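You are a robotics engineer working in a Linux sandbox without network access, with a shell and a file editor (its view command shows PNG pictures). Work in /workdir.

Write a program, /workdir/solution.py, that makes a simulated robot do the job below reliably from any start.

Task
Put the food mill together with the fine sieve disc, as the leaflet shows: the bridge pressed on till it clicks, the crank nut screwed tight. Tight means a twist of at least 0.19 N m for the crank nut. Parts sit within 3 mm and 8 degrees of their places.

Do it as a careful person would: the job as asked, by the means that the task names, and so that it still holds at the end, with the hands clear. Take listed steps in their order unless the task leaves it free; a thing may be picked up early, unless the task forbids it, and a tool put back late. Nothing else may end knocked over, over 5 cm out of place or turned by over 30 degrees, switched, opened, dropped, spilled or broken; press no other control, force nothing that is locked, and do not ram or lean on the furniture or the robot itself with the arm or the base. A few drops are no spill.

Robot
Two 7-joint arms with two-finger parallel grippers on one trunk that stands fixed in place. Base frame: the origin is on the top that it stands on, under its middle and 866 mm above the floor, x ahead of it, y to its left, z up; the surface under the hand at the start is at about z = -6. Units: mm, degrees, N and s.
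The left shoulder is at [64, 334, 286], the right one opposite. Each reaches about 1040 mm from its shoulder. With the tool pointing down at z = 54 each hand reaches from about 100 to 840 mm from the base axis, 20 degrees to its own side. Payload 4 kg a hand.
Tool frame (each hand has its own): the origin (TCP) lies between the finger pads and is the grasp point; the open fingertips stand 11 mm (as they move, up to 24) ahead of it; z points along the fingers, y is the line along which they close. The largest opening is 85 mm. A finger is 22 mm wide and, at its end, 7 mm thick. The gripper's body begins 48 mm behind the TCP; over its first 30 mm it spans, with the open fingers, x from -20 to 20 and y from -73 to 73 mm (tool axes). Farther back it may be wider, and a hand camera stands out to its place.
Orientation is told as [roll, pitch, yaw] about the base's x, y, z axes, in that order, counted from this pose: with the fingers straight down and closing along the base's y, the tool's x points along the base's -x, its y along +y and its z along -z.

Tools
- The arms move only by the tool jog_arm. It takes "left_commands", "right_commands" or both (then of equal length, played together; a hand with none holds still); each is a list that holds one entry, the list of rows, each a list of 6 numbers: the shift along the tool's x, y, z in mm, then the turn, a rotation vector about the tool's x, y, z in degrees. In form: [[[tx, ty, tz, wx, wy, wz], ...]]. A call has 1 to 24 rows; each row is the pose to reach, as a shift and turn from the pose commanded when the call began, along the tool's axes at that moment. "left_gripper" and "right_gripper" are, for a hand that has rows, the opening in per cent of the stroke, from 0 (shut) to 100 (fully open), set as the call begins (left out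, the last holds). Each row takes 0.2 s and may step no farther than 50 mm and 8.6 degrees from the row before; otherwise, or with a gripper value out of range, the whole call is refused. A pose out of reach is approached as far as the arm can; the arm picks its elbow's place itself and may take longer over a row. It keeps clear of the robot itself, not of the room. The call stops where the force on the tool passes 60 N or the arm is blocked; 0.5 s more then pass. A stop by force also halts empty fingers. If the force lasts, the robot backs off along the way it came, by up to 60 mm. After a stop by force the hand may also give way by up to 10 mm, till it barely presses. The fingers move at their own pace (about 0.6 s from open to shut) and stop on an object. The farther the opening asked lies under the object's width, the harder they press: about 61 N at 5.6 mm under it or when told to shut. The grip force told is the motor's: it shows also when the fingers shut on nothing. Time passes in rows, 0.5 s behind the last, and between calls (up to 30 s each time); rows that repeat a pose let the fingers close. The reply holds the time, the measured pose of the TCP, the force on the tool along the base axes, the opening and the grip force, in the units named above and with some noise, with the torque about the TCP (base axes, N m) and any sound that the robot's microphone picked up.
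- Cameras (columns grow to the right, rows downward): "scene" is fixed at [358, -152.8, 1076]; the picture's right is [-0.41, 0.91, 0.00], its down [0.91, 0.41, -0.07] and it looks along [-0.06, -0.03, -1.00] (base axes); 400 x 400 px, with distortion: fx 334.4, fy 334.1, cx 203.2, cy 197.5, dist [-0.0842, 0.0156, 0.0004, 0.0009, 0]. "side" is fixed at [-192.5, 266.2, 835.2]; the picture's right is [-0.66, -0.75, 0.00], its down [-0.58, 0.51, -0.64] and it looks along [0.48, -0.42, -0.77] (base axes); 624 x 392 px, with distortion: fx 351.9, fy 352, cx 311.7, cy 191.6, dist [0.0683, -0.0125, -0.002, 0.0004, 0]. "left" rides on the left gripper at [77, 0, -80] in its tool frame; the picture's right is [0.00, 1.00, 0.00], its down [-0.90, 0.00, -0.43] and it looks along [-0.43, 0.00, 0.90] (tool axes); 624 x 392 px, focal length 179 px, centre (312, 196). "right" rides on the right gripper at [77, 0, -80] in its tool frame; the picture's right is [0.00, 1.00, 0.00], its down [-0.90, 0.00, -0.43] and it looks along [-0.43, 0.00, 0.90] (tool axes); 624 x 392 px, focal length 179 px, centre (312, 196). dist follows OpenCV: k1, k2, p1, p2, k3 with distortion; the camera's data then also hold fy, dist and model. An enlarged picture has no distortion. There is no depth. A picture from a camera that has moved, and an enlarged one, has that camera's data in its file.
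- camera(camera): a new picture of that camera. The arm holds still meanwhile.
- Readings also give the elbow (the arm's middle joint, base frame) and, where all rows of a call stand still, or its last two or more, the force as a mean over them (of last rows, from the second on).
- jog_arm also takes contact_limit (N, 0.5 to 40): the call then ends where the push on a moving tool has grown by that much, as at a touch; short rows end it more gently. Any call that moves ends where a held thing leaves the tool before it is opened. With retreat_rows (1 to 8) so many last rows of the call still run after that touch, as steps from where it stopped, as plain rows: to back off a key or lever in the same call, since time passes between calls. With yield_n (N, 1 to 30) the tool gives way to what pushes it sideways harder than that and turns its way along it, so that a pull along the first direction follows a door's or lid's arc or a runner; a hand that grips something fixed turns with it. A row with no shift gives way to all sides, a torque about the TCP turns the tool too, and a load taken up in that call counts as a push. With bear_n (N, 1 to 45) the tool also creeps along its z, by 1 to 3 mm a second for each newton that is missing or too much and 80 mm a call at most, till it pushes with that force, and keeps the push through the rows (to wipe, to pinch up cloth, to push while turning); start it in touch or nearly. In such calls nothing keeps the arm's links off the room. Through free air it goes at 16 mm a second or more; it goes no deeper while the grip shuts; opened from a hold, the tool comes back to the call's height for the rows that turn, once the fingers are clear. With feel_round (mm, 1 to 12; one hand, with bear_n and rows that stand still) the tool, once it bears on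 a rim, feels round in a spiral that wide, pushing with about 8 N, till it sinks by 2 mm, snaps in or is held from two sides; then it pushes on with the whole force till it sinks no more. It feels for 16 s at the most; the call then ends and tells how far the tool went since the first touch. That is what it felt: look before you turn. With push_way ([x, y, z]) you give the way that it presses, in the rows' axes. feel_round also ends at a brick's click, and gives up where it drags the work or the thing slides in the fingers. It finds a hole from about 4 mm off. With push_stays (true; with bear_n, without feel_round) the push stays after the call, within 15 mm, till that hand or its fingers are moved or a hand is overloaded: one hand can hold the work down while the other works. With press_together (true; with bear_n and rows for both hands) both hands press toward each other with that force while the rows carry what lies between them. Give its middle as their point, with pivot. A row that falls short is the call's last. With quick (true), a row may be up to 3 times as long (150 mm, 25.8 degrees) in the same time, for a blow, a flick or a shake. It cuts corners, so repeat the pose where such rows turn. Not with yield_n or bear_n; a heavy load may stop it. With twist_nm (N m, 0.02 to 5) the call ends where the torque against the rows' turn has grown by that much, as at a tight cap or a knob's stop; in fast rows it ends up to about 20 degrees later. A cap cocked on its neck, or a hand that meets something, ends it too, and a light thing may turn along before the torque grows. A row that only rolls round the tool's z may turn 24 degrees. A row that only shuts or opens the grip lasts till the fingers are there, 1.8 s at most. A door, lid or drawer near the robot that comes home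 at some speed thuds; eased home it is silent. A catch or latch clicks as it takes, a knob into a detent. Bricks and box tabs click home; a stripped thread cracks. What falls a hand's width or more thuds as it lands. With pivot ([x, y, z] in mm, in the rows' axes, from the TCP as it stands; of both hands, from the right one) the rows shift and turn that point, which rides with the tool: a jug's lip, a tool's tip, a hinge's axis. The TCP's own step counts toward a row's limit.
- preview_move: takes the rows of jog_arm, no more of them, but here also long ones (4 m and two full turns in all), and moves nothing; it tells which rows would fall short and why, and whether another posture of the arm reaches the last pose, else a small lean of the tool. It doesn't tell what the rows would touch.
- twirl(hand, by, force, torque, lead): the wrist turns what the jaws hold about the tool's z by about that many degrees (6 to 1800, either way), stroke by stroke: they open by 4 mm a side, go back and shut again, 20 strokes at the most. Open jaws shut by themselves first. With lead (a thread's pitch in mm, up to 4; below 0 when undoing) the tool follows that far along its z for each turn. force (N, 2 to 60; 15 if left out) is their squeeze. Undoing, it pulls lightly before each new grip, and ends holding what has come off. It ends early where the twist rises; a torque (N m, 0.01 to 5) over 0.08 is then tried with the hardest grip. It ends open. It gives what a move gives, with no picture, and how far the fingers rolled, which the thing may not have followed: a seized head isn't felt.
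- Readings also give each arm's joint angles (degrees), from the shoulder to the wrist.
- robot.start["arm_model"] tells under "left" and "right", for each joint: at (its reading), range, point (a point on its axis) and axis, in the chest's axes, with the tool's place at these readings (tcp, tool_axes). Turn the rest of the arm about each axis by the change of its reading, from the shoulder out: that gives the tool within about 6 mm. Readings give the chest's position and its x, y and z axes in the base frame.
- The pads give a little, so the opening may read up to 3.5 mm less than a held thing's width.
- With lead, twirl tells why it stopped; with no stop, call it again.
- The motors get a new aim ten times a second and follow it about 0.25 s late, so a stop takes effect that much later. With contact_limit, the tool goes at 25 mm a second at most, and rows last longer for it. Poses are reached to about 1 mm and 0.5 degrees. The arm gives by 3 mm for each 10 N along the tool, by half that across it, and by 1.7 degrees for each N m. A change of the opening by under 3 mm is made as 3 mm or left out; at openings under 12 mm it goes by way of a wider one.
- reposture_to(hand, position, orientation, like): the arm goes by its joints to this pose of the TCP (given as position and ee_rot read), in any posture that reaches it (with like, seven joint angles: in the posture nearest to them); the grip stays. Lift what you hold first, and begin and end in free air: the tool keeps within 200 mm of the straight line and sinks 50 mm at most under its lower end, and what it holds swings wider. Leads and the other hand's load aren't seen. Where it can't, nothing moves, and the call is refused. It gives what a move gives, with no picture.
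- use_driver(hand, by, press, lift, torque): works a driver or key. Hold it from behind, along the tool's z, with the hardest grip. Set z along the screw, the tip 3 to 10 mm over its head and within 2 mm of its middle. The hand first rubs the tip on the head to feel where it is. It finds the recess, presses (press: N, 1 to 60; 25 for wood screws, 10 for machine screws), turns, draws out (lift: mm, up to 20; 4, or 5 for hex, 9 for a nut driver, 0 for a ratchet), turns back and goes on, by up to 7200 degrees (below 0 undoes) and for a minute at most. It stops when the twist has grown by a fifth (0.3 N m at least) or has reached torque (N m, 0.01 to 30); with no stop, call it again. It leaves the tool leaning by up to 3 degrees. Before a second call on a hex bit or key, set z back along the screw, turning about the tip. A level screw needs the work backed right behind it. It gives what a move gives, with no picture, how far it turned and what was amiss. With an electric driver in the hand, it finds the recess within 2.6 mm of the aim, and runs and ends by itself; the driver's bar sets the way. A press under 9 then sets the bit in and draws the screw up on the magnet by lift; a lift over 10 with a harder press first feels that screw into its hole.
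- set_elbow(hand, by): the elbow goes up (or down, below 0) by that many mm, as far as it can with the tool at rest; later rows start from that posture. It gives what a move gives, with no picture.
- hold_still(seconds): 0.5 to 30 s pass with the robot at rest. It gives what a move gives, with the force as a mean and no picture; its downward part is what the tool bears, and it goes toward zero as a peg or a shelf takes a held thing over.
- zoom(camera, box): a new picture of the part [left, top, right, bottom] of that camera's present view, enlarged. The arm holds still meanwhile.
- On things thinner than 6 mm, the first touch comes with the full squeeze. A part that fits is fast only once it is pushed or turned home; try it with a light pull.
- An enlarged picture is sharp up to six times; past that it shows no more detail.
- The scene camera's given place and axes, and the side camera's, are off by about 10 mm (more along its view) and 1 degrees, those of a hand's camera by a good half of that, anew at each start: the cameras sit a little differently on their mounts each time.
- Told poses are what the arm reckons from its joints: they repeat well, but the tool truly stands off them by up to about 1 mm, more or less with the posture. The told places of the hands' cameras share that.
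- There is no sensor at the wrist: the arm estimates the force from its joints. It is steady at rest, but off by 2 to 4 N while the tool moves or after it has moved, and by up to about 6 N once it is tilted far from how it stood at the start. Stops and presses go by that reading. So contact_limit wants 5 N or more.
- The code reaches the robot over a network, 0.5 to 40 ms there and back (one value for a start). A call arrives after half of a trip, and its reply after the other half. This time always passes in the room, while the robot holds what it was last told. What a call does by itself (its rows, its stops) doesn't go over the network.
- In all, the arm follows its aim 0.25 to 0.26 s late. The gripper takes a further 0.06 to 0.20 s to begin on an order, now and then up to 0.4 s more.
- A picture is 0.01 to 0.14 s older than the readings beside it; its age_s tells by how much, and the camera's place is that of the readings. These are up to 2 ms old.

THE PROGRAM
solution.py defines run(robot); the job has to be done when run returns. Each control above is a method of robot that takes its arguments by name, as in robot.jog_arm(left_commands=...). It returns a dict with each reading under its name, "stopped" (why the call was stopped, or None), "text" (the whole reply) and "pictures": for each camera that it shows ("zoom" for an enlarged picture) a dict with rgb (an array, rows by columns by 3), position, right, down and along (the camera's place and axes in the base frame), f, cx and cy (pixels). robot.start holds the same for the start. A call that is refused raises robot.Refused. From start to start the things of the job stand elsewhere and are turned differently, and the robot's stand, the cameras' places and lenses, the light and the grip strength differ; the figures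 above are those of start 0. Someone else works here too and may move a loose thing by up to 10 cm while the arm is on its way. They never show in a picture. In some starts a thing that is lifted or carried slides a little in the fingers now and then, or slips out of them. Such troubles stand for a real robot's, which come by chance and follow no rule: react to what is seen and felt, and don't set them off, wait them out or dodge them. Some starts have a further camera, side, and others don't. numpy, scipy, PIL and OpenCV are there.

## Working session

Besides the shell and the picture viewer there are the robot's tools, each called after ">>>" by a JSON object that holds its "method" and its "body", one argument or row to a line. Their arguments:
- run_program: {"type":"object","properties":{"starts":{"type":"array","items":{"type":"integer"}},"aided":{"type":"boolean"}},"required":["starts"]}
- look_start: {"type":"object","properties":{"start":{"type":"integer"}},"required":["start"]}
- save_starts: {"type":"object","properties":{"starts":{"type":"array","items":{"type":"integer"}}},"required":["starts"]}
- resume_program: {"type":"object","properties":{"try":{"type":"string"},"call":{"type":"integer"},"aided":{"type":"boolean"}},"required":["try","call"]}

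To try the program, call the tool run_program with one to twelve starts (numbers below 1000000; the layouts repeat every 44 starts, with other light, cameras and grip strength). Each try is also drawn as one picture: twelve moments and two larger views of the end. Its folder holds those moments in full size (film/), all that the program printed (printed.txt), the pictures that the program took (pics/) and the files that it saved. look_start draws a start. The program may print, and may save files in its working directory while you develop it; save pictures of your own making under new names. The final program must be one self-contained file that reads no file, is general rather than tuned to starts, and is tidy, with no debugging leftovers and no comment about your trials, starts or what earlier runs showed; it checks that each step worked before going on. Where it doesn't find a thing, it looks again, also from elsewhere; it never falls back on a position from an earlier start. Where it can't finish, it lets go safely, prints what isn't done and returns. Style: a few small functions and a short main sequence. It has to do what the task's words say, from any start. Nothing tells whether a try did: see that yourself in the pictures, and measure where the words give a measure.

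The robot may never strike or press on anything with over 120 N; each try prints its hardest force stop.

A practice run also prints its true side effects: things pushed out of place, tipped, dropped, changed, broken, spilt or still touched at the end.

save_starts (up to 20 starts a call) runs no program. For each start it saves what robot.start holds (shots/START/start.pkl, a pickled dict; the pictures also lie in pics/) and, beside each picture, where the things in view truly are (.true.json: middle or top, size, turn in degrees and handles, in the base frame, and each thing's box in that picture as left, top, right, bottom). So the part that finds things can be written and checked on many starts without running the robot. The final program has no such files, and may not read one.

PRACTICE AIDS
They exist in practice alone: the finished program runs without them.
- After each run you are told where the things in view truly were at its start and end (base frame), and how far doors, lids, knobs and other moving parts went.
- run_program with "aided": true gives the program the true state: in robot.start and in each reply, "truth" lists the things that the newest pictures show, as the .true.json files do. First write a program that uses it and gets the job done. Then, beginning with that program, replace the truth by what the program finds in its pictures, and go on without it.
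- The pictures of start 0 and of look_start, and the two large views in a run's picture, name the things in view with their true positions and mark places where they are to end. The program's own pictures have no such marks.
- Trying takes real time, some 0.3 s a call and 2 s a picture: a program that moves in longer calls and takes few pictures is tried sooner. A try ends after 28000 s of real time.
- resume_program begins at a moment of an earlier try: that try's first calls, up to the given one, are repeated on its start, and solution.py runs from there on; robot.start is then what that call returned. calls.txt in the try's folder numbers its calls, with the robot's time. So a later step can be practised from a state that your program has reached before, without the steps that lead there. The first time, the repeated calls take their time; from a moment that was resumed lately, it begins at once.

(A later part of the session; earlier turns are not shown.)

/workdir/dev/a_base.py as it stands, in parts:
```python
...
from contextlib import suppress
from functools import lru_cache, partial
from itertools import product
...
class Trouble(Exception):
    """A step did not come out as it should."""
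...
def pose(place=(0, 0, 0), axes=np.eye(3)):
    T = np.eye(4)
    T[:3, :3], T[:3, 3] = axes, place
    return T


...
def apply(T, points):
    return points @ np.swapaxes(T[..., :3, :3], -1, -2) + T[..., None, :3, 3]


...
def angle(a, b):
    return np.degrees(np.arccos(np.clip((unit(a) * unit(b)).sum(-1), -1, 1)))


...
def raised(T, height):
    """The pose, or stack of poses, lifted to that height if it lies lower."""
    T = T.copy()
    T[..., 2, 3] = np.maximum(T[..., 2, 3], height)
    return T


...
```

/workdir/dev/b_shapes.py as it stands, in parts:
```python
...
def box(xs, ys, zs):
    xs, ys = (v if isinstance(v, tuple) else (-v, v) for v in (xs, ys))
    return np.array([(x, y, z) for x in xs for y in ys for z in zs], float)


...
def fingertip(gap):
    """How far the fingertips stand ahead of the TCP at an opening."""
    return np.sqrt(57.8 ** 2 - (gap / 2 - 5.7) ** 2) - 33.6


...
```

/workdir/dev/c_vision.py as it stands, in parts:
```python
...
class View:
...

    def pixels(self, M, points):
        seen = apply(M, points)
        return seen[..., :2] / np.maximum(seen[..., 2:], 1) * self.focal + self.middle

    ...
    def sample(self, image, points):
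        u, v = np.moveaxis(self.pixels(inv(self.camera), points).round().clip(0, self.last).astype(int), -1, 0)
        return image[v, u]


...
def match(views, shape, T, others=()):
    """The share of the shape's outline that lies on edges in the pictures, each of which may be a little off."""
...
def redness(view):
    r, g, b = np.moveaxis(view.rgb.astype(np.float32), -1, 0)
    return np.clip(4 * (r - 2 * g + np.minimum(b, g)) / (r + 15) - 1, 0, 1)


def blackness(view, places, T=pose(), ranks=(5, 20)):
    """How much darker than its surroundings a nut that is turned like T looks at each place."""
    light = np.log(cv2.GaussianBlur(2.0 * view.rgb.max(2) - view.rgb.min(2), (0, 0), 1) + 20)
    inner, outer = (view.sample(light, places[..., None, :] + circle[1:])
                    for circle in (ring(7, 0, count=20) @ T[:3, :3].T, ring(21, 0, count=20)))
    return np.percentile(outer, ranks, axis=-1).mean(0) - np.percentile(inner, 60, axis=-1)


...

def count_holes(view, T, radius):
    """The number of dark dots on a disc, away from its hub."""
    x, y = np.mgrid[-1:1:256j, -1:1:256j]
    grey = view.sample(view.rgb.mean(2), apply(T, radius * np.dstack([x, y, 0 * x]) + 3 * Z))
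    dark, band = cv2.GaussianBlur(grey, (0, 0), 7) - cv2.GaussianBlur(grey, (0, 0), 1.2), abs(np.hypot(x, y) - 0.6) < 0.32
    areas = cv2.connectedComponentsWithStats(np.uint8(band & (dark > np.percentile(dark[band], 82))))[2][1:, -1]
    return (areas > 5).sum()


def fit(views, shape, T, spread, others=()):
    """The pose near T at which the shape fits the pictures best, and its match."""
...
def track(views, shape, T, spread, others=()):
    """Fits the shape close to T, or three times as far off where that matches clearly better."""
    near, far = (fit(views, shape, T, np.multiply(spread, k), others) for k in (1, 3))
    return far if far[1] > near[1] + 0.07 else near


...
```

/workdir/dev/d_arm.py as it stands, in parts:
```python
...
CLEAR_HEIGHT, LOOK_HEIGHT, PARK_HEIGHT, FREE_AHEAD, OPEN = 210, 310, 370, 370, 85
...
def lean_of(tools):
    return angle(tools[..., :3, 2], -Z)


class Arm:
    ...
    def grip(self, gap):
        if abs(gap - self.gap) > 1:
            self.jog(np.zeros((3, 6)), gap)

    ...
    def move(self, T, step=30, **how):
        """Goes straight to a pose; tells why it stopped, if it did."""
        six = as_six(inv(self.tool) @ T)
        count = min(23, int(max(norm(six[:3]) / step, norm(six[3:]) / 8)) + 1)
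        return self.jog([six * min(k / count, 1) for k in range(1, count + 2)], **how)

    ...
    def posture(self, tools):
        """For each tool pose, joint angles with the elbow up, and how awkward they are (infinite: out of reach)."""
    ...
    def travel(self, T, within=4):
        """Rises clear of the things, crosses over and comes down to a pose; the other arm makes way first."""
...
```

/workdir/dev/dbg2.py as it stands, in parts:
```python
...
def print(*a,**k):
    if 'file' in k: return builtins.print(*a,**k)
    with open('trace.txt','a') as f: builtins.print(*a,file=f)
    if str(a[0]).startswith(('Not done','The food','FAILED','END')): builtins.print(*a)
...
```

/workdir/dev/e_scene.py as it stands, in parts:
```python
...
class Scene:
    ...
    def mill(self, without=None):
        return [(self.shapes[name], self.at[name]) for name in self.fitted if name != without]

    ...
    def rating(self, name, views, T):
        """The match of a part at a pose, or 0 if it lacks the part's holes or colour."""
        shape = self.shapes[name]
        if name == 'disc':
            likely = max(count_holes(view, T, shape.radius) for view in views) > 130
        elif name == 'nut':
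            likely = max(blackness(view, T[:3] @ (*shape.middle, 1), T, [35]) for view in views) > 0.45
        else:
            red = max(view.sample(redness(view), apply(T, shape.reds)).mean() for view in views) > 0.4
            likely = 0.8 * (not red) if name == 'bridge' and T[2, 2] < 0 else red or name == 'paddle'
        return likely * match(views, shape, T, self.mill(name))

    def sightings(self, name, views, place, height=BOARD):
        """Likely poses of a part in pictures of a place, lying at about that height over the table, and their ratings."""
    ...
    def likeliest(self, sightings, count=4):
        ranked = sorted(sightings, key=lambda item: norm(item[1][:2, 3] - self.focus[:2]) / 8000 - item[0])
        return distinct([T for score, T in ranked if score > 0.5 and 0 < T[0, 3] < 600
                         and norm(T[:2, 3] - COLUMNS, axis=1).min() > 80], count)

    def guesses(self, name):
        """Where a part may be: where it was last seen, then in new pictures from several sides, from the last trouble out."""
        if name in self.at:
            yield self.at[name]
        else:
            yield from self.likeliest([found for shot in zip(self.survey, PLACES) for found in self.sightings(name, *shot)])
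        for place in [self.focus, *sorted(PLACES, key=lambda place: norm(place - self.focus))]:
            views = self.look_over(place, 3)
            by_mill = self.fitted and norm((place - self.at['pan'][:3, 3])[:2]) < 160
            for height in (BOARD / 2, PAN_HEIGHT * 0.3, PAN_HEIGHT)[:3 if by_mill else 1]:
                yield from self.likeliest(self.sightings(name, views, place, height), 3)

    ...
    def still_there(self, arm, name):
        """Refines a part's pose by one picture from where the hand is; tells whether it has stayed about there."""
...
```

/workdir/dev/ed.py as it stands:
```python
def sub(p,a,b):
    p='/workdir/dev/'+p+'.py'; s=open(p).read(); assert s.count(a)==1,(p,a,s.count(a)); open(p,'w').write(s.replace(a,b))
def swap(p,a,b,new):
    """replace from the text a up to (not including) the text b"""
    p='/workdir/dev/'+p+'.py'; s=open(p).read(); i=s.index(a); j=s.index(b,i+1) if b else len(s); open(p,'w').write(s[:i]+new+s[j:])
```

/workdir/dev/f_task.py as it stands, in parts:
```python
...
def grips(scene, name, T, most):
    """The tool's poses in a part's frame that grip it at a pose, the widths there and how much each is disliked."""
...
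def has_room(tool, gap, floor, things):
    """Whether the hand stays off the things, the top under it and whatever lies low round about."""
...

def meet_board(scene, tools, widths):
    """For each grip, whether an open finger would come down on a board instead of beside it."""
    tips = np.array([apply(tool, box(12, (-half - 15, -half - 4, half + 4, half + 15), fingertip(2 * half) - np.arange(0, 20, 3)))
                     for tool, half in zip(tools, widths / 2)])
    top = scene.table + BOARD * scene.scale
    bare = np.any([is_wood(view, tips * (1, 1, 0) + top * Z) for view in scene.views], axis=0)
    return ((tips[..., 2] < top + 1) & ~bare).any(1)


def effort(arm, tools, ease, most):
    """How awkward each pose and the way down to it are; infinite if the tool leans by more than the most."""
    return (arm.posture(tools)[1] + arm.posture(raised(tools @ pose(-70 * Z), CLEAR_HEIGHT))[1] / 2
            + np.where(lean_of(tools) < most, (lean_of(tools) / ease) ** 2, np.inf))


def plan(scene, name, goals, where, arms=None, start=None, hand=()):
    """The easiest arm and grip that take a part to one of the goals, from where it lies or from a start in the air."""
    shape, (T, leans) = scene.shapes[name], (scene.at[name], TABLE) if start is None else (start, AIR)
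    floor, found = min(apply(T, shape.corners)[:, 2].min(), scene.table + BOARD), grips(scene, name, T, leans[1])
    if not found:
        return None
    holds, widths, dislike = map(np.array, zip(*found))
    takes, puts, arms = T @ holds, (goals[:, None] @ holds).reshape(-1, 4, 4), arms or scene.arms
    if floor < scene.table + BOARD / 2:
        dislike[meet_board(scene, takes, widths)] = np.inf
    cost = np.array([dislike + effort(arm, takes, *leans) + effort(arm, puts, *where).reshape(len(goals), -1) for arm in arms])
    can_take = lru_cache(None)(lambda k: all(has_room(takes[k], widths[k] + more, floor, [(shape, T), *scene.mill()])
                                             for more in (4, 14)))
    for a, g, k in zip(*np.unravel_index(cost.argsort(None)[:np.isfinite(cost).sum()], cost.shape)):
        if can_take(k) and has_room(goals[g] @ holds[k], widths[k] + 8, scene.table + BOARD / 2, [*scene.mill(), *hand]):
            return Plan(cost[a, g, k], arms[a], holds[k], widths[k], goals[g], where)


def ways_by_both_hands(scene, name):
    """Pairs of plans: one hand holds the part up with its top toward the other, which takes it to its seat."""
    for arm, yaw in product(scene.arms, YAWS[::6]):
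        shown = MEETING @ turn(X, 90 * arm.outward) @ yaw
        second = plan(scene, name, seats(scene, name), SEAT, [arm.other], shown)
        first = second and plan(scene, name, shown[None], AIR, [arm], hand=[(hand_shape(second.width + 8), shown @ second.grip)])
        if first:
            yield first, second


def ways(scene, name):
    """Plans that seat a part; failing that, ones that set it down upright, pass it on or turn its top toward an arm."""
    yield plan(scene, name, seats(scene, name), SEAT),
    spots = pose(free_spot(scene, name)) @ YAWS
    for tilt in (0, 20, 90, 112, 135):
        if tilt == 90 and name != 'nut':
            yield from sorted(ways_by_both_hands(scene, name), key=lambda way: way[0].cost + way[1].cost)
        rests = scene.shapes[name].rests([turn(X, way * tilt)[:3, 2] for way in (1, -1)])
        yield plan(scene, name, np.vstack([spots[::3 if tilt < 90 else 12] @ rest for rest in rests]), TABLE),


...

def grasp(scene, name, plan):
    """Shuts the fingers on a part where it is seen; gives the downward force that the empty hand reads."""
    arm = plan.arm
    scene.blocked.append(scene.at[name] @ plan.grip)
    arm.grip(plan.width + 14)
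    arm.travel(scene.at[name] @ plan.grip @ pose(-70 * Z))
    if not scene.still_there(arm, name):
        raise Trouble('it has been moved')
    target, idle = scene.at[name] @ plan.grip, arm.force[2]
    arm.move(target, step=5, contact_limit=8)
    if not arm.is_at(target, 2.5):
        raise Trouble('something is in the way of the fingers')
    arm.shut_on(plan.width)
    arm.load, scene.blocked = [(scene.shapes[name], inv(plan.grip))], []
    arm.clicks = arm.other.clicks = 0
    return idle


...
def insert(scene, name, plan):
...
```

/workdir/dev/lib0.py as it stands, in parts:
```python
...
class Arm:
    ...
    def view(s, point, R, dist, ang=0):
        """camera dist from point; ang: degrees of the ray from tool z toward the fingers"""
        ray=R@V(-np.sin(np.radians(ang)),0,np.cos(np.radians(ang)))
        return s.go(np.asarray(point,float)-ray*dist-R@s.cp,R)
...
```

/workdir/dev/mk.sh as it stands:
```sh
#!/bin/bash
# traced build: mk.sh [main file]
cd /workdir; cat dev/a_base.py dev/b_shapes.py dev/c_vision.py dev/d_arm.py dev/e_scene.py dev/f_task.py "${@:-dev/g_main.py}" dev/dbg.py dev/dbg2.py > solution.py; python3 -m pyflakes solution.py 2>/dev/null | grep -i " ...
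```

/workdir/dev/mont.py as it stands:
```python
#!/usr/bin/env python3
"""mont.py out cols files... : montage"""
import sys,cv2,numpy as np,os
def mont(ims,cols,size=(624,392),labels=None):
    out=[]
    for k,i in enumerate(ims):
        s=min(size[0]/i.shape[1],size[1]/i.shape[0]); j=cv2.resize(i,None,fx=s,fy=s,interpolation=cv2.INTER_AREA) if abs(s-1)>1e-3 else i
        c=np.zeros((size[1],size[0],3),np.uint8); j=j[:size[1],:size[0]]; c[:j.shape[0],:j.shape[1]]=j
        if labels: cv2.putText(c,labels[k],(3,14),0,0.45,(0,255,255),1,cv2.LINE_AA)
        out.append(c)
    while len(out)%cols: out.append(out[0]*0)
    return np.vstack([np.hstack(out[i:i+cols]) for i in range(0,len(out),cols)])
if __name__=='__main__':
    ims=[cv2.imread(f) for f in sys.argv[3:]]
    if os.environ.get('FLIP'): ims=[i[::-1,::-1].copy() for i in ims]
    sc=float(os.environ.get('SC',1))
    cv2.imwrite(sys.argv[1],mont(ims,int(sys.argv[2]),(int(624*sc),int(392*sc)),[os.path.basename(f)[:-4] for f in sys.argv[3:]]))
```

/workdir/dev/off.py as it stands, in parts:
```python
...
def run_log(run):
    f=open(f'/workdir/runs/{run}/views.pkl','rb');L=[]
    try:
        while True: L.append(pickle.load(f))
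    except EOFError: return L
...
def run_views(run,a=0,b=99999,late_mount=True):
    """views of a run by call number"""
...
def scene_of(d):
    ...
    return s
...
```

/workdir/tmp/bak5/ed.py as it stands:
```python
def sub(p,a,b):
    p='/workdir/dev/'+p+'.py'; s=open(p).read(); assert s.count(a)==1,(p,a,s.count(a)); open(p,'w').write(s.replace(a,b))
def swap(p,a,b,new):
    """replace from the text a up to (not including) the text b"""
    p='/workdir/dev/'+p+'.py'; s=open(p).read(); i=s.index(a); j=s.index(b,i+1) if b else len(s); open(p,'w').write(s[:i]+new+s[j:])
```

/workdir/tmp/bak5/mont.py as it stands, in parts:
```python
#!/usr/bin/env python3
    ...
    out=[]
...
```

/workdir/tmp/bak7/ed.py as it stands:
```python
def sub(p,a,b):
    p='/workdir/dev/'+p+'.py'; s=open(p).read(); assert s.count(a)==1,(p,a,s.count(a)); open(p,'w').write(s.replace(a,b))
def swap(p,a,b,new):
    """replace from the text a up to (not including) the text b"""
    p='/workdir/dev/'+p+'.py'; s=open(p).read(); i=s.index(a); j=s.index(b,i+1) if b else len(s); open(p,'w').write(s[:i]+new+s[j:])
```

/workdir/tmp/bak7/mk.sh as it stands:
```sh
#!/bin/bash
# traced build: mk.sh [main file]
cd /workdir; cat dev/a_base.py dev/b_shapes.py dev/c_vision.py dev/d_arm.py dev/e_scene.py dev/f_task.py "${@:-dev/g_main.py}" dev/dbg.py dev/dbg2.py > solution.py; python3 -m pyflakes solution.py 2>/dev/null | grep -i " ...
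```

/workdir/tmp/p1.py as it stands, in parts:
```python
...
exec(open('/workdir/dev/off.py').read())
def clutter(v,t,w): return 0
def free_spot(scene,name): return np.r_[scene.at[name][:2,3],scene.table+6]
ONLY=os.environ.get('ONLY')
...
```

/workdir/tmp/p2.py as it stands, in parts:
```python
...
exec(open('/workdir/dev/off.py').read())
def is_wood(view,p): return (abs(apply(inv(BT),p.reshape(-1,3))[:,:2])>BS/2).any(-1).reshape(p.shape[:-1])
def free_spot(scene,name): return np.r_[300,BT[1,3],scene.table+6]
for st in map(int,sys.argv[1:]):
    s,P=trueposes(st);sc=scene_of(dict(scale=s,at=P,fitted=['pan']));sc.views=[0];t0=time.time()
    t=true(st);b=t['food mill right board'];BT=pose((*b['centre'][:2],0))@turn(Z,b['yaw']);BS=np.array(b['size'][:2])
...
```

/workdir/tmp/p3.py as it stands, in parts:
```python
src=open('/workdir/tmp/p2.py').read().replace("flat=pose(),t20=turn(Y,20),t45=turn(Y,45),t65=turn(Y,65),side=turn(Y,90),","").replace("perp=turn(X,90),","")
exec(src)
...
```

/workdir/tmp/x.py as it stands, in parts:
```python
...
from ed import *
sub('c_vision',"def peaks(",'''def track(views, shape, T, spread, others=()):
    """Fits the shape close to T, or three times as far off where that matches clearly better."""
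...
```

```bash
cd /workdir && cat > tmp/n2.py <<'E'
import sys; sys.path.insert(0,'dev')
from off import *
for run in sys.argv[1:]:
    L=run_log(run); n=0
    for i,d in enumerate(L):
        if 'grasp' in d['by'] and 'still_there' in d['by'] and 'hand_over' not in d['by']:
            name=[k for k in ('disc','paddle','bridge','crank','nut') if k not in d['fitted']][0]
            if name=='paddle' and n>2: continue
            n+=1
            if n>11: break
            ms=[e['no'] for e in L[:i] if 'measure' in e['by']][-(3 if name=='nut' else 2):]
            V=[run_views(run,k,k)[k] for k in ms+[d['no']]]; sc=scene_of(d); T=sc.at[name]; sh=sc.shapes[name]
            mid=lambda A:apply(A,sh.middle[None])[0]
            A,a=track(V[-1:],sh,T,[5,5,.3,.1,.1,4],sc.mill(name)); B,b=fit(V,sh,T,[3]*6,sc.mill(name))
            print(run[-2:],d['no'],name,V[0].arm.side[0]+V[-1].arm.side[0],mid(T).round(1),'single',(mid(A)-mid(T)).round(1),'%.2f'%a,'joint',(mid(B)-mid(T)).round(1),'%.2f'%b,'last %.2f'%match(V[-1:],sh,B,sc.mill(name)),'tilt %.1f'%angle(B[:3,2],T[:3,2]),'low %.1f'%(apply(B,sh.corners)[:,2].min()-sc.table))
E
(OMP_NUM_THREADS=1 python3 tmp/n2.py 035_start62 035_start83 > tmp/o1 &  OMP_NUM_THREADS=1 python3 tmp/n2.py 035_start61 034_start13 > tmp/o2; wait); cat tmp/o1 tmp/o2
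```

```text
62 84 disc ll [296.3 275.   20.6] single [-0.1  0.2  0.4] 0.84 joint [-0.   0.   0.5] 0.86 last 0.83 tilt 0.2 low 12.5
62 129 paddle lr [ 255.  -110.7   55. ] single [0.2 0.2 0.3] 0.92 joint [0.1 0.1 0.1] 0.88 last 0.92 tilt 0.1 low 14.5
62 167 bridge rr [ 356.6 -205.7   19.5] single [0.2 0.8 0.3] 0.98 joint [0.1 0.2 0.6] 0.97 last 0.98 tilt 0.1 low 23.0
62 221 crank rr [ 257.3 -244.3   35.1] single [ 0.1 -0.8  0.2] 0.87 joint [ 0.1 -0.4  0.6] 0.82 last 0.87 tilt 0.5 low 20.5
62 299 nut rr [ 115.  -208.4    0.2] single [ 0.1 -0.4  0.3] 0.90 joint [ 0.2 -0.1  0.4] 0.78 last 0.89 tilt 1.5 low 0.1
62 329 nut rr [ 114.9 -208.1   -0.3] single [-2.2 -0.7 -0.1] 0.63 joint [-0.2 -0.2  0.5] 0.63 last 0.44 tilt 2.9 low -0.7
62 365 nut rr [ 114.9 -208.2   -0.2] single [ 0.5 -0.5  0.3] 0.88 joint [ 0.5 -0.2  0.6] 0.76 last 0.86 tilt 4.3 low -0.4
62 395 nut rr [ 114.8 -208.3   -0.2] single [-1.1 -0.7  0.3] 0.70 joint [-0.1 -0.   1. ] 0.73 last 0.73 tilt 1.0 low 0.5
62 433 nut rr [ 114.8 -208.1    0. ] single [-2.1  0.7 -0.2] 0.60 joint [-0.2  0.   0.3] 0.67 last 0.51 tilt 1.5 low -0.4
62 470 nut rr [ 286.7 -185.2   11.7] single [-0.8  1.   0.1] 0.84 joint [-0.1  0.1  0.7] 0.71 last 0.62 tilt 1.1 low 12.0
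83 86 disc ll [222.8 306.3  24.3] single [-0.5 -0.4  0.3] 0.77 joint [ 0.1 -0.   0.1] 0.85 last 0.72 tilt 0.4 low 12.8
83 128 paddle lr [ 242.6 -122.4   57.9] single [0.1 1.1 0.3] 0.91 joint [ 0.  0. -0.] 0.67 last 0.22 tilt 0.0 low 15.0
83 170 bridge rr [ 369.3 -196.7   24.3] single [-0.2  0.1 -0.3] 0.99 joint [-0.1  0.  -0.3] 0.98 last 0.99 tilt 1.0 low 22.2
83 197 bridge rr [ 381.5 -198.2   23.7] single [ 0.2 -0.9  0.2] 0.98 joint [ 0.1 -0.1  1. ] 0.97 last 0.95 tilt 0.9 low 22.6
83 236 crank rr [ 270.8 -246.3   39.2] single [-0.5  0.7 -0.2] 0.92 joint [-0.5  0.3  1. ] 0.76 last 0.92 tilt 0.9 low 20.4
83 288 nut rr [ 119.8 -194.6    6.8] single [-0.2 -0.1 -0.1] 0.85 joint [-0.2 -0.1  0.2] 0.77 last 0.86 tilt 0.1 low -3.2
83 348 nut rr [ 109.8 -210.7    7.1] single [-1.4  0.  -0.6] 0.88 joint [-0.  -0.  -0.2] 0.60 last 0.40 tilt 0.3 low -3.2
83 390 nut rr [ 289.1 -187.4   16.3] single [ 0.1 -0.3  0.1] 0.77 joint [ 0.2 -0.1  0.3] 0.63 last 0.76 tilt 0.5 low 11.8
61 87 disc lr [156.6 192.4  25.5] single [ 0.7 -1.1 -0.2] 0.81 joint [-0.  -0.  -0.7] 0.84 last 0.69 tilt 0.7 low 10.9
61 133 paddle rr [ 332.2 -196.9   58.4] single [ 0.2 -0.1  0.3] 0.90 joint [ 0.1 -0.1  0.1] 0.90 last 0.90 tilt 0.1 low 14.9
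61 162 paddle rr [ 333.2 -193.2   66.9] single [ 0.3 -0.2  0.3] 0.86 joint [ 0.1 -0.1  0.3] 0.87 last 0.88 tilt 0.1 low 24.1
61 203 bridge rr [ 465.3 -236.7   24.3] single [0.1 0.1 0.3] 0.99 joint [0.  0.1 0.2] 0.99 last 0.99 tilt 0.6 low 22.9
61 254 crank rr [ 393.9 -316.4   39.4] single [-0.5  0.1  0.3] 0.90 joint [-0.2 -0.  -0.1] 0.87 last 0.91 tilt 0.5 low 19.6
61 303 crank rr [ 438.7 -187.6   20.4] single [-0.1 -0.3  1.7] 0.56 joint [-0.  -0.   0.1] 0.55 last 0.53 tilt 0.4 low 8.4
61 334 crank rr [ 305.1 -272.6   30.5] single [ 0.  -0.1  0.3] 0.85 joint [ 0.  -0.   0.3] 0.78 last 0.86 tilt 0.1 low 11.6
61 381 nut rr [ 245.  -295.4   10.8] single [-0.6 -0.  -1.1] 0.81 joint [ 0.  -0.  -0.3] 0.82 last 0.81 tilt 0.5 low 0.1
61 410 nut rr [ 244.8 -295.1   11.8] single [-1.1 -1.3 -3.7] 0.76 joint [ 0.3 -0.5 -1.5] 0.78 last 0.79 tilt 1.7 low -0.7
61 444 nut rr [ 245.4 -295.8   10.3] single [-0.4 -0.1 -0.2] 0.66 joint [-0. -0.  0.] 0.69 last 0.66 tilt 0.0 low -1.1
61 476 nut rl [ 240.8 -296.5    9.9] single [-0.3  0.3 -0.8] 0.84 joint [ 0.1  0.4 -0.3] 0.80 last 0.86 tilt 0.9 low -1.2
13 538 bridge lr [ 390.4 -123.9   24.8] single [ 0.2 -0.3  0.3] 1.00 joint [ 0. -0.  0.] 0.97 last 1.00 tilt 0.2 low 22.4
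13 601 bridge lr [386.9  18.6  12.8] single [0.  0.1 0.3] 0.99 joint [ 0. -0.  0.] 0.93 last 0.99 tilt 0.4 low 0.3
13 618 bridge rr [386.7  19.   10.1] single [ 0.8 -0.7  1.3] 0.90 joint [ 0.1 -0.2  2.4] 0.90 last 0.98 tilt 1.3 low -0.8
13 658 bridge rr [382.9  60.1   3.5] single [0.3 0.1 0.3] 0.96 joint [ 0.  -0.1  0.2] 0.78 last 0.97 tilt 0.2 low 0.4
13 691 bridge rr [382.4  60.9   3. ] single [-0.3 -0.1  0.3] 0.96 joint [-0.1 -0.   0.2] 0.89 last 0.95 tilt 0.5 low 0.3
13 807 crank ll [ 316.4 -175.3   40.8] single [-0.2  0.4 -0.3] 0.92 joint [-0.2  0.2  0.3] 0.86 last 0.90 tilt 0.4 low 20.0
13 832 crank ll [ 314.2 -160.8   40.1] single [-0.3  0.2 -0.3] 0.93 joint [-0.3  0.1 -0.2] 0.90 last 0.93 tilt 0.3 low 14.0
13 871 crank ll [242.4   8.2  33.3] single [-0.3  0.1 -0.2] 0.82 joint [ 0.1 -0.1 -0.1] 0.80 last 0.89 tilt 2.3 low 12.3
13 918 crank lr [315.7  52.7   9.8] single [0.3 0.4 0.5] 0.71 joint [ 1.3 -0.3  0.5] 0.60 last 0.66 tilt 3.6 low 0.0
13 950 crank rl [331.9 -81.6  21.8] single [ 0.6 -0.2  0.8] 0.70 joint [0.5 0.1 0.5] 0.59 last 0.67 tilt 0.3 low 11.5
13 976 crank ll [ 421.6 -129.3   36.9] single [0.1 0.2 0.2] 0.82 joint [0.1 0.3 0.9] 0.82 last 0.89 tilt 1.0 low 11.7
```

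```bash
cd /workdir && python3 - <<'E'
import sys; sys.path.insert(0,'dev')
from ed import *
swap('f_task','def meet_board(','def effort(','''def meets_board(scene, tool, width):
    """Whether an open finger would come down on a board instead of beside it."""
    top, sides = scene.table + BOARD * scene.scale, np.outer((1, -1), (width / 2 + 4, width / 2 + 15))
    tips = apply(tool, box(12, tuple(sides.flat), fingertip(width) - np.arange(0, 20, 3)))
    bare = np.any([view.sample(view.wood, tips * (1, 1, 0) + top * Z) for view in scene.views], axis=0)
    return (tips[~bare, 2] < top + 1).any()


''')
sub('f_task',"""    if floor < scene.table + BOARD / 2:
        dislike[meet_board(scene, takes, widths)] = np.inf
""","")
swap('c_vision','def is_wood(','def count_holes(','')
sub('c_vision',"""    def pixels(self, M, points):""","""    @cached_property
    def wood(self):
        \"\"\"Where the table shows round a thing that lies on it: it is warmer in colour than the boards.\"\"\"
        r, _, b = np.moveaxis(cv2.blur(self.rgb, (3, 3)) + 20.0, -1, 0)
        return r / b > 0.65 * np.percentile(r / b, 75)

    def pixels(self, M, points):""")
sub('a_base',"import lru_cache, partial","import cached_property, lru_cache, partial")
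swap('f_task','def plan(scene','def ways_by_both','''def can_take(scene, name, T, hold, width):
    """Whether the open fingers fit round a part at a pose."""
    shape = scene.shapes[name]
    floor = apply(T, shape.corners)[:, 2].min().clip(scene.table, scene.table + BOARD)
    if floor < scene.table + BOARD / 2 and meets_board(scene, T @ hold, width):
        return False
    return all(has_room(T @ hold, width + more, floor, [(shape, T), *scene.mill()]) for more in (4, 14))


def plan(scene, name, goals, where, arms=None, start=None, hand=()):
    """The easiest arm and grip that take a part to one of the goals, from where it lies or from a start in the air."""
    T, leans = (scene.at[name], TABLE) if start is None else (start, AIR)
    found, arms = grips(scene, name, T, leans[1]), arms or scene.arms
    if not found:
        return None
    holds, widths, dislike = map(np.array, zip(*found))
    cost = np.array([dislike + effort(arm, T @ holds, *leans) + [effort(arm, goal @ holds, *where) for goal in goals]
                     for arm in arms])
    takes = lru_cache(None)(lambda k: can_take(scene, name, T, holds[k], widths[k]))
    for a, g, k in zip(*np.unravel_index(cost.argsort(None)[:np.isfinite(cost).sum()], cost.shape)):
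        if takes(k) and has_room(goals[g] @ holds[k], widths[k] + 8, scene.table + BOARD / 2, [*scene.mill(), *hand]):
            return Plan(cost[a, g, k], arms[a], holds[k], widths[k], goals[g], where)


''')
swap('f_task','def effort(','def can_take(','''def effort(arm, tools, ease, most):
    """How awkward each pose and the way down to it are; infinite if the tool leans by more than the most."""
    steep, cost = lean_of(tools) < most, np.full(len(tools), np.inf)
    cost[steep] = arm.posture(tools[steep])[1] + arm.posture(raised(tools[steep] @ pose(-70 * Z), CLEAR_HEIGHT))[1] / 2
    return cost + (lean_of(tools) / ease) ** 2


''')
sub('f_task',"(0, 20, 90, 112, 135):","(0, 20, 90, 112, 135, 180):")
swap('f_task','def grasp(','    arm.move(target, step=5','''def grasp(scene, name, plan):
    """Shuts the fingers on a part where it is seen; gives the downward force that the empty hand reads."""
    arm, target = plan.arm, scene.at[name] @ plan.grip
    scene.blocked.append(target)
    arm.grip(plan.width + 14)
    arm.travel(target @ pose(-70 * Z))
    if not scene.still_there(arm, name) or norm((scene.at[name] @ plan.grip - target)[:3, 3]) > 6:
        raise Trouble('it has been moved')
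    target, idle = target @ pose((inv(target) @ scene.at[name] @ plan.grip)[1, 3] * Y), arm.force[2]
''')
swap('e_scene',"        shape = self.shapes[name]\n        if name == 'disc':","        return likely * match",'''        shape, likely = self.shapes[name], True
        if name == 'disc':
            likely = max(count_holes(view, T, shape.radius) for view in views) > 130
        elif name == 'nut':
            likely = max(blackness(view, T[:3] @ (*shape.middle, 1), T, [35]) for view in views) > 0.45
        elif len(shape.reds):
            red = max(view.sample(redness(view), apply(T, shape.reds)).mean() for view in views) > 0.4
            likely = 0.8 * (not red) if name == 'bridge' and T[2, 2] < 0 else red
''')
sub('e_scene',"""            yield from self.likeliest([found for shot in zip(self.survey, PLACES) for found in self.sightings(name, *shot)])
""","""            surveyed = self.likeliest([found for shot in zip(self.survey, PLACES) for found in self.sightings(name, *shot)])
            yield from surveyed
            self.focus = surveyed[0][:3, 3] if surveyed else self.focus
""")
s=open('tmp/p2.py').read()
s=s.replace("def is_wood(view,p): return","class V:\n  wood=0\n  def sample(self,_,p): return").replace("sc.views=[0]","sc.views=[V()]")
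open('tmp/p2.py','w').write(s)
s=open('tmp/p1.py').read().replace("def clutter(v,t,w): return 0\n","")
open('tmp/p1.py','w').write(s)
E
for g in "2 4 7 16 17 18 20" "25 35 37 38 39 40 26"; do OMP_NUM_THREADS=1 timeout 560 python3 tmp/p2.py $g & done; wait
```

```text
25 flat:l0/0 t20:l13/8 t45:l24/23 t65:l37/30 side:l15/15>90 inw:r45/25>20 perp:l0/0F>90 diag:l33/41>20 down:l7/52>135 7s
2 flat:r22/23 t20:r17/37>0 t45:r22/47>20 t65:r29/15>90 side:r22/23>90 inw:r45/25>20 perp:r23/23F>90 diag:r40/40>90 down:r22/22>180 13s
4 flat:r30/30 t20:r39/23 t45:r53/8 t65:r58/8 side:r53/37>0 inw:r45/25>20 perp:r30/30F>90 diag:r21/21>90 down:r38/21>135 6s
35 flat:r22/23 t20:r25/45>0 t45:r22/47>20 t65:r29/15>90 side:r37/38>90 inw:r52/18>20 perp:r23/23F>90 diag:r40/40>90 down:r30/30>180 13s
7 flat:l0/0 t20:l13/8 t45:l31/15 t65:l43/23 side:l15/55>20 inw:r52/18>20 perp:r17/17>90 diag:r17/17>90 down:r7/7>180 8s
37 flat:l22/23 t20:r25/45>0 t45:r21/45>0 t65:r17/56>20 side:r30/30>90 inw:r45/25>20 perp:r23/23F>90 diag:r21/21>90 down:r53/24>135 10s
16 flat:l15/15 t20:l12/30 t45:r21/45>0 t65:r17/56>20 side:r21/21>90 inw:r52/18>20 perp:l21/21>90 diag:r21/21>90 down:l15/15>180 8s
38 flat:l30/30 t20:r41/23 t45:r53/8 t65:r58/8 side:r53/18>20 inw:r52/18>20 perp:r30/30F>90 diag:r21/21>90 down:r30/30>180 6s
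39 flat:r37/37>0 t20:r39/23 t45:r53/8 t65:r58/8 side:r53/18>20 inw:r52/18>20 perp:r38/38F>90 diag:r21/21>90 down:r37/37>180 8s
17 flat:r15/15 t20:l10/30 t45:r15/40>20 t65:r17/8>90 side:r15/15>90 inw:r52/18>20 perp:r15/15F>90 diag:r33/33>90 down:r15/15>180 10s
40 flat:l0/0 t20:l20/0 t45:l38/8 t65:l50/15 side:l38/52>0 inw:l52/18>20 perp:l15/15>90 diag:l21/56>20 down:r7/7>180 7s
18 flat:r37/37>0 t20:r42/23 t45:r53/8 t65:r58/8 side:r53/18>20 inw:r52/18>20 perp:r40/40>90 diag:r27/27>90 down:r45/45>180 8s
26 flat:r38/38>0 t20:r41/23 t45:r53/8 t65:r58/8 side:r53/18>20 inw:r52/18>20 perp:r45/45F>90 diag:r27/27>90 down:r45/21>135 7s
20 flat:r30/30 t20:r32/52>0 t45:r30/55>20 t65:r29/15>90 side:r37/38>90 inw:r52/18>20 perp:r30/30F>90 diag:r40/40>90 down:r30/30>180 11s
```

```bash
cd /workdir && bash dev/mk.sh && OMP_NUM_THREADS=1 timeout 500 python3 tmp/p1.py 8 23
```

```text
8 90 dis l15/15 pad l21/0,r40/52>0,r42/55>20 bri l0/0,r0/90>90x52 c11 [1. 0. 0.]+l180/0,r13/90>90x52 c27 [-0. -0.  1.]+l153/0 cra l0/0,l52/37>0,r45/45>0,r2/60>90x54 c10 [ 0.  0. -1.]+l152/0 nut l0/0,r38/53>90,r15/53>112 30s
23 90 dis l0/0 pad l21/0,r40/52>0,r42/55>20 bri l0/0,r0/90>90x52 c11 [1. 0. 0.]+l180/0,r1/62>90x52 c37 [-1.  0. -0.]+l153/0 cra l0/0,l30/40>20,r45/45>0,r2/60>90x53 c10 [ 0.  0. -1.]+l152/0 nut l0/0,r52/38>90,r15/53>112 31s
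```

>>> {"method": "run_program", "body": {
  "starts": [105,79,84,95,109,96]
}}

```text
start 105: the program ran to its end; ended at 2018 s after 868 calls; force stops 0; side effects: none; picture: runs/037_start105/film.png
truly, at the start (base frame, mm): food mill pan middle [335.0, 11.0, 51.0], turned -84.0 degrees; fine sieve disc middle [156.0, 192.0, 25.0], turned 126.0 degrees; mill paddle middle [332.0, -197.0, 59.0], turned -58.0 degrees; mill crank middle [394.0, -317.0, 40.0], turned -78.0 degrees; mill bridge middle [466.0, -237.0, 24.0], turned -78.0 degrees; crank nut middle [245.0, -302.0, 11.0], turned -169.0 degrees; nutcracker lever middle [652.0, 222.0, 207.0], turned to -0.0 degrees (shut 0.0, open 62.0); food mill right board middle [386.0, -253.0, 19.0], turned -78.0 degrees; hazelnut cup middle [382.0, -471.0, 35.0], turned -110.0 degrees; food mill leaflet middle [631.0, -115.0, 130.0], turned -81.0 degrees; nutcracker middle [621.0, 217.0, 35.0], turned -80.0 degrees; citrus press lever middle [615.0, 470.0, 336.0], turned to -0.0 degrees (shut 0.0, open 65.0); food mill left board middle [286.0, 274.0, 4.0], turned -81.0 degrees
truly, at the end (base frame, mm): food mill pan middle [333.0, 11.0, 51.0], turned -83.0 degrees; fine sieve disc middle [376.0, 17.0, 40.0], turned 116.0 degrees; mill paddle middle [388.0, 17.0, 75.0], turned -89.0 degrees; mill crank middle [408.0, 21.0, 123.0], turned 7.0 degrees; mill bridge middle [377.0, 16.0, 97.0], turned -83.0 degrees; crank nut middle [378.0, 17.0, 121.0], turned -8.0 degrees; citrus press lever middle [615.0, 470.0, 336.0], turned to -0.0 degrees (shut 0.0, open 65.0); oat cup middle [410.0, -628.0, 35.0], turned -110.0 degrees; hazelnut cup middle [382.0, -471.0, 35.0], turned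 -110.0 degrees; spinner lid middle [563.0, 755.0, 157.0], turned to -0.0 degrees (shut 0.0, open 100.0); juice glass middle [201.0, 456.0, 43.0], turned 100.0 degrees; raclette pan middle [276.0, 674.0, 9.0], turned 10.0 degrees; raclette pan middle [372.0, 691.0, 9.0], turned 10.0 degrees; raclette pan middle [179.0, 656.0, 9.0], turned 10.0 degrees; spinner basket middle [564.0, 755.0, 80.0], turned to -0.0 degrees (shut 0.0, open 360.0); raclette grill power button middle [279.0, 813.0, 25.0], slid to -0.0 (shut 0.0, open 3.0)
truly, parts that move: nutcracker lever turns from 0 (shut) to 62 (open) degrees: -0 at the start, -0 to -0 on the way, -0 at the end; citrus press lever turns from 0 (shut) to 65 (open) degrees: -0 at the start, -0 to -0 on the way, -0 at the end; spinner lid turns from 0 (shut) to 100 (open) degrees: -0 at the start, -0 to -0 on the way, -0 at the end; spinner basket turns from 0 (shut) to 360 (open) degrees: -0 at the start, -0 to -0 on the way, -0 at the end; raclette grill power button slides from 0 (shut) to 3 (open) mm: -0 at the start, -0 to -0 on the way, -0 at the end; salad spinner crank turns from 0 (shut) to 360 (open) degrees: -0 at the start, -0 to -0 on the way, -0 at the end
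The food mill is put together.

start 79: the program ran to its end; ended at 1569 s after 738 calls; force stops 0; side effects: none; picture: runs/037_start79/film.png
truly, at the start (base frame, mm): food mill pan middle [312.0, -32.0, 45.0], turned -86.0 degrees; fine sieve disc middle [159.0, 213.0, 18.0], turned -66.0 degrees; mill paddle middle [298.0, -231.0, 51.0], turned -62.0 degrees; mill crank middle [350.0, -345.0, 32.0], turned -82.0 degrees; mill bridge middle [425.0, -274.0, 16.0], turned -82.0 degrees; crank nut middle [204.0, -317.0, 3.0], turned 120.0 degrees; nutcracker lever middle [655.0, 158.0, 204.0], turned to -0.0 degrees (shut 0.0, open 62.0); hazelnut cup middle [325.0, -510.0, 29.0], turned -115.0 degrees; food mill right board middle [346.0, -285.0, 11.0], turned -82.0 degrees; food mill leaflet middle [600.0, -174.0, 124.0], turned -86.0 degrees; muesli bowl middle [534.0, -617.0, 20.0], turned 95.0 degrees; oat cup middle [340.0, -669.0, 29.0], turned -115.0 degrees
truly, at the end (base frame, mm): food mill pan middle [308.0, -29.0, 45.0], turned -89.0 degrees; fine sieve disc middle [351.0, -29.0, 33.0], turned 68.0 degrees; mill paddle middle [363.0, -29.0, 69.0], turned -95.0 degrees; mill crank middle [384.0, -28.0, 118.0], turned 1.0 degrees; mill bridge middle [352.0, -28.0, 92.0], turned 91.0 degrees; crank nut middle [353.0, -28.0, 115.0], turned 79.0 degrees; hazelnut cup middle [325.0, -510.0, 29.0], turned -115.0 degrees; oat cup middle [340.0, -669.0, 29.0], turned -115.0 degrees; citrus press lever middle [636.0, 407.0, 320.0], turned to -0.0 degrees (shut 0.0, open 65.0); raclette pan middle [318.0, 640.0, 2.0], turned 5.0 degrees; spinner lid middle [611.0, 696.0, 151.0], turned to -0.0 degrees (shut 0.0, open 100.0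); juice glass middle [225.0, 429.0, 33.0], turned 95.0 degrees; raclette pan middle [221.0, 630.0, 2.0], turned 5.0 degrees; raclette pan middle [416.0, 649.0, 2.0], turned 5.0 degrees; raclette grill power button middle [333.0, 778.0, 18.0], slid to -0.0 (shut 0.0, open 3.0); muesli bowl middle [534.0, -617.0, 20.0], turned 95.0 degrees
truly, parts that move: nutcracker lever turns from 0 (shut) to 62 (open) degrees: -0 at the start, -0 to -0 on the way, -0 at the end; citrus press lever turns from 0 (shut) to 65 (open) degrees: -0 at the start, -0 to -0 on the way, -0 at the end; spinner lid turns from 0 (shut) to 100 (open) degrees: -0 at the start, -0 to -0 on the way, -0 at the end; raclette grill power button slides from 0 (shut) to 3 (open) mm: -0 at the start, -0 to -0 on the way, -0 at the end; spinner basket turns from 0 (shut) to 360 (open) degrees: -0 at the start, -0 to -0 on the way, -0 at the end
The food mill is put together.

start 84: the program ran to its end; ended at 1119 s after 561 calls; force stops 0; side effects: none; picture: runs/037_start84/film.png
truly, at the start (base frame, mm): food mill pan middle [276.0, 190.0, 51.0], turned -75.0 degrees; fine sieve disc middle [158.0, 445.0, 24.0], turned 25.0 degrees; mill paddle middle [336.0, 19.0, 50.0], turned -126.0 degrees; mill crank middle [353.0, -120.0, 37.0], turned -80.0 degrees; mill bridge middle [434.0, -47.0, 21.0], turned -80.0 degrees; crank nut middle [186.0, -85.0, 3.0], turned -23.0 degrees; nutcracker lever middle [609.0, 417.0, 199.0], turned to -0.0 degrees (shut 0.0, open 62.0); food mill right board middle [348.0, -62.0, 16.0], turned -80.0 degrees; food mill leaflet middle [574.0, 122.0, 129.0], turned -80.0 degrees; hazelnut cup middle [336.0, -274.0, 34.0], turned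 -110.0 degrees; citrus press lever middle [576.0, 665.0, 339.0], turned to -0.0 degrees (shut 0.0, open 65.0); nutcracker middle [579.0, 412.0, 32.0], turned -80.0 degrees; coarse sieve disc middle [294.0, 529.0, 24.0], turned -77.0 degrees; food mill left board middle [246.0, 466.0, 2.0], turned -77.0 degrees; muesli bowl middle [553.0, -364.0, 25.0], turned 100.0 degrees
truly, at the end (base frame, mm): food mill pan middle [267.0, 193.0, 51.0], turned -74.0 degrees; fine sieve disc middle [309.0, 205.0, 39.0], turned -123.0 degrees; mill paddle middle [322.0, 207.0, 76.0], turned -81.0 degrees; mill crank middle [342.0, 214.0, 125.0], turned 15.0 degrees; mill bridge middle [310.0, 205.0, 99.0], turned -74.0 degrees; crank nut middle [312.0, 206.0, 123.0], turned 55.0 degrees; citrus press lever middle [576.0, 665.0, 339.0], turned to -0.0 degrees (shut 0.0, open 65.0); coarse sieve disc middle [294.0, 529.0, 24.0], turned -77.0 degrees; nutcracker lever middle [609.0, 417.0, 199.0], turned to -0.0 degrees (shut 0.0, open 62.0); oat cup middle [364.0, -431.0, 34.0], turned -110.0 degrees; juice glass middle [162.0, 654.0, 39.0], turned 100.0 degrees; food mill left board middle [246.0, 466.0, 2.0], turned -77.0 degrees; citrus press middle [536.0, 658.0, 97.0], turned -80.0 degrees
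truly, parts that move: nutcracker lever turns from 0 (shut) to 62 (open) degrees: -0 at the start, -0 to -0 on the way, -0 at the end; citrus press lever turns from 0 (shut) to 65 (open) degrees: -0 at the start, -0 to -0 on the way, -0 at the end
The food mill is put together.

start 95: the program ran to its end; ended at 1303 s after 620 calls; force stops 0; side effects: none; picture: runs/037_start95/film.png
truly, at the start (base frame, mm): food mill pan middle [374.0, 115.0, 51.0], turned -88.0 degrees; fine sieve disc middle [231.0, 338.0, 25.0], turned -49.0 degrees; mill paddle middle [349.0, -121.0, 51.0], turned 167.0 degrees; mill crank middle [347.0, -214.0, 39.0], turned -92.0 degrees; mill bridge middle [435.0, -152.0, 24.0], turned -92.0 degrees; crank nut middle [205.0, -93.0, 10.0], turned -102.0 degrees; nutcracker lever middle [713.0, 266.0, 224.0], turned to -0.0 degrees (shut 0.0, open 62.0); food mill leaflet middle [619.0, -49.0, 130.0], turned -94.0 degrees; food mill right board middle [353.0, -150.0, 19.0], turned -92.0 degrees; hazelnut cup middle [299.0, -355.0, 35.0], turned -122.0 degrees; muesli bowl middle [493.0, -487.0, 26.0], turned 88.0 degrees; oat flaker crank middle [727.0, -524.0, 95.0], turned to 0.0 degrees (shut 0.0, open 360.0); oat cup middle [294.0, -515.0, 35.0], turned -122.0 degrees; nutcracker middle [679.0, 267.0, 38.0], turned -92.0 degrees; food mill left board middle [355.0, 398.0, 4.0], turned -96.0 degrees
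truly, at the end (base frame, mm): food mill pan middle [374.0, 115.0, 51.0], turned -88.0 degrees; fine sieve disc middle [417.0, 117.0, 39.0], turned 164.0 degrees; mill paddle middle [428.0, 116.0, 75.0], turned -94.0 degrees; mill crank middle [449.0, 117.0, 122.0], turned 1.0 degrees; mill bridge middle [417.0, 117.0, 97.0], turned -88.0 degrees; crank nut middle [418.0, 117.0, 120.0], turned 167.0 degrees; juice glass middle [317.0, 589.0, 43.0], turned 88.0 degrees; oat cup middle [294.0, -515.0, 35.0], turned -122.0 degrees; coarse sieve disc middle [423.0, 445.0, 25.0], turned -96.0 degrees; muesli bowl middle [493.0, -487.0, 26.0], turned 88.0 degrees; citrus press lever middle [721.0, 516.0, 326.0], turned to -0.0 degrees (shut 0.0, open 65.0); food mill left board middle [355.0, 398.0, 4.0], turned -96.0 degrees; hazelnut cup middle [299.0, -355.0, 35.0], turned -122.0 degrees; raclette pan middle [337.0, 789.0, 9.0], turned -2.0 degrees; raclette pan middle [239.0, 792.0, 9.0], turned -2.0 degrees; raclette pan middle [435.0, 786.0, 9.0], turned -2.0 degrees
truly, parts that move: nutcracker lever turns from 0 (shut) to 62 (open) degrees: -0 at the start, -0 to -0 on the way, -0 at the end; oat flaker crank turns from 0 (shut) to 360 (open) degrees: 0 at the start, 0 to 0 on the way, 0 at the end; citrus press lever turns from 0 (shut) to 65 (open) degrees: -0 at the start, -0 to -0 on the way, -0 at the end
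The food mill is put together.

start 109: the program ran to its end; ended at 1225 s after 573 calls; force stops 0; side effects: none; picture: runs/037_start109/film.png
truly, at the start (base frame, mm): food mill pan middle [293.0, 112.0, 44.0], turned -101.0 degrees; fine sieve disc middle [248.0, 342.0, 19.0], turned 170.0 degrees; mill paddle middle [254.0, -73.0, 51.0], turned -80.0 degrees; mill crank middle [272.0, -204.0, 32.0], turned -100.0 degrees; mill bridge middle [375.0, -159.0, 17.0], turned -100.0 degrees; crank nut middle [79.0, -147.0, -2.0], turned 97.0 degrees; food mill leaflet middle [586.0, -53.0, 124.0], turned -102.0 degrees; oat flaker crank middle [603.0, -569.0, 88.0], turned to 0.0 degrees (shut 0.0, open 360.0); muesli bowl middle [377.0, -498.0, 19.0], turned 80.0 degrees; food mill right board middle [288.0, -144.0, 11.0], turned -100.0 degrees; hazelnut cup middle [204.0, -339.0, 29.0], turned -130.0 degrees; nutcracker lever middle [697.0, 216.0, 188.0], turned to -0.0 degrees (shut 0.0, open 62.0)
truly, at the end (base frame, mm): food mill pan middle [289.0, 114.0, 44.0], turned -100.0 degrees; fine sieve disc middle [332.0, 106.0, 33.0], turned 80.0 degrees; mill paddle middle [343.0, 103.0, 68.0], turned -107.0 degrees; mill crank middle [363.0, 101.0, 116.0], turned -11.0 degrees; mill bridge middle [332.0, 106.0, 90.0], turned 80.0 degrees; crank nut middle [333.0, 107.0, 113.0], turned -31.0 degrees; juice glass middle [360.0, 592.0, 31.0], turned 80.0 degrees; muesli bowl middle [377.0, -498.0, 19.0], turned 80.0 degrees; oat cup middle [176.0, -496.0, 29.0], turned -130.0 degrees; oat flaker crank middle [603.0, -569.0, 88.0], turned to 0.0 degrees (shut 0.0, open 360.0); coarse sieve disc middle [415.0, 431.0, 19.0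], turned -95.0 degrees; food mill left board middle [349.0, 385.0, -2.0], turned -95.0 degrees; hazelnut cup middle [204.0, -339.0, 29.0], turned -130.0 degrees; raclette pan middle [313.0, 805.0, 2.0], turned -10.0 degrees; raclette pan middle [410.0, 788.0, 2.0], turned -10.0 degrees; citrus press lever middle [752.0, 460.0, 329.0], turned to -0.0 degrees (shut 0.0, open 65.0)
truly, parts that move: oat flaker crank turns from 0 (shut) to 360 (open) degrees: 0 at the start, 0 to 0 on the way, 0 at the end; nutcracker lever turns from 0 (shut) to 62 (open) degrees: -0 at the start, -0 to -0 on the way, -0 at the end; citrus press lever turns from 0 (shut) to 65 (open) degrees: -0 at the start, -0 to -0 on the way, -0 at the end
The food mill is put together.

start 96: the program ran to its end; ended at 1150 s after 559 calls; force stops 0; side effects: none; picture: runs/037_start96/film.png
truly, at the start (base frame, mm): food mill pan middle [364.0, 181.0, 44.0], turned -93.0 degrees; fine sieve disc middle [236.0, 374.0, 18.0], turned 37.0 degrees; mill paddle middle [313.0, -12.0, 50.0], turned -74.0 degrees; mill crank middle [341.0, -143.0, 31.0], turned -94.0 degrees; mill bridge middle [429.0, -85.0, 16.0], turned -94.0 degrees; crank nut middle [268.0, -98.0, 9.0], turned 138.0 degrees; nutcracker lever middle [709.0, 321.0, 198.0], turned to -0.0 degrees (shut 0.0, open 62.0); food mill right board middle [350.0, -80.0, 10.0], turned -94.0 degrees; citrus press lever middle [728.0, 571.0, 328.0], turned to -0.0 degrees (shut 0.0, open 65.0); food mill left board middle [349.0, 450.0, -3.0], turned -89.0 degrees; food mill leaflet middle [610.0, 26.0, 123.0], turned -93.0 degrees; coarse sieve disc middle [408.0, 506.0, 18.0], turned -89.0 degrees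; hazelnut cup middle [292.0, -295.0, 28.0], turned -123.0 degrees; nutcracker middle [677.0, 323.0, 28.0], turned -93.0 degrees
truly, at the end (base frame, mm): food mill pan middle [366.0, 184.0, 44.0], turned -89.0 degrees; fine sieve disc middle [410.0, 184.0, 33.0], turned -83.0 degrees; mill paddle middle [421.0, 184.0, 68.0], turned -95.0 degrees; mill crank middle [441.0, 185.0, 116.0], turned 0.0 degrees; mill bridge middle [410.0, 185.0, 90.0], turned -89.0 degrees; crank nut middle [411.0, 185.0, 113.0], turned 64.0 degrees; juice glass middle [322.0, 649.0, 30.0], turned 87.0 degrees; oat cup middle [285.0, -455.0, 28.0], turned -123.0 degrees; coarse sieve disc middle [408.0, 506.0, 18.0], turned -89.0 degrees; food mill left board middle [349.0, 450.0, -3.0], turned -89.0 degrees; citrus press lever middle [728.0, 571.0, 328.0], turned to -0.0 degrees (shut 0.0, open 65.0); muesli bowl middle [484.0, -430.0, 20.0], turned 87.0 degrees
truly, parts that move: nutcracker lever turns from 0 (shut) to 62 (open) degrees: -0 at the start, -0 to -0 on the way, -0 at the end; citrus press lever turns from 0 (shut) to 65 (open) degrees: -0 at the start, -0 to -0 on the way, -0 at the end; nut mill crank turns from 0 (shut) to 360 (open) degrees: 0 at the start, 0 to 0 on the way, 0 at the end; oat flaker crank turns from 0 (shut) to 360 (open) degrees: 0 at the start, 0 to 0 on the way, 0 at the end
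The food mill is put together.
```

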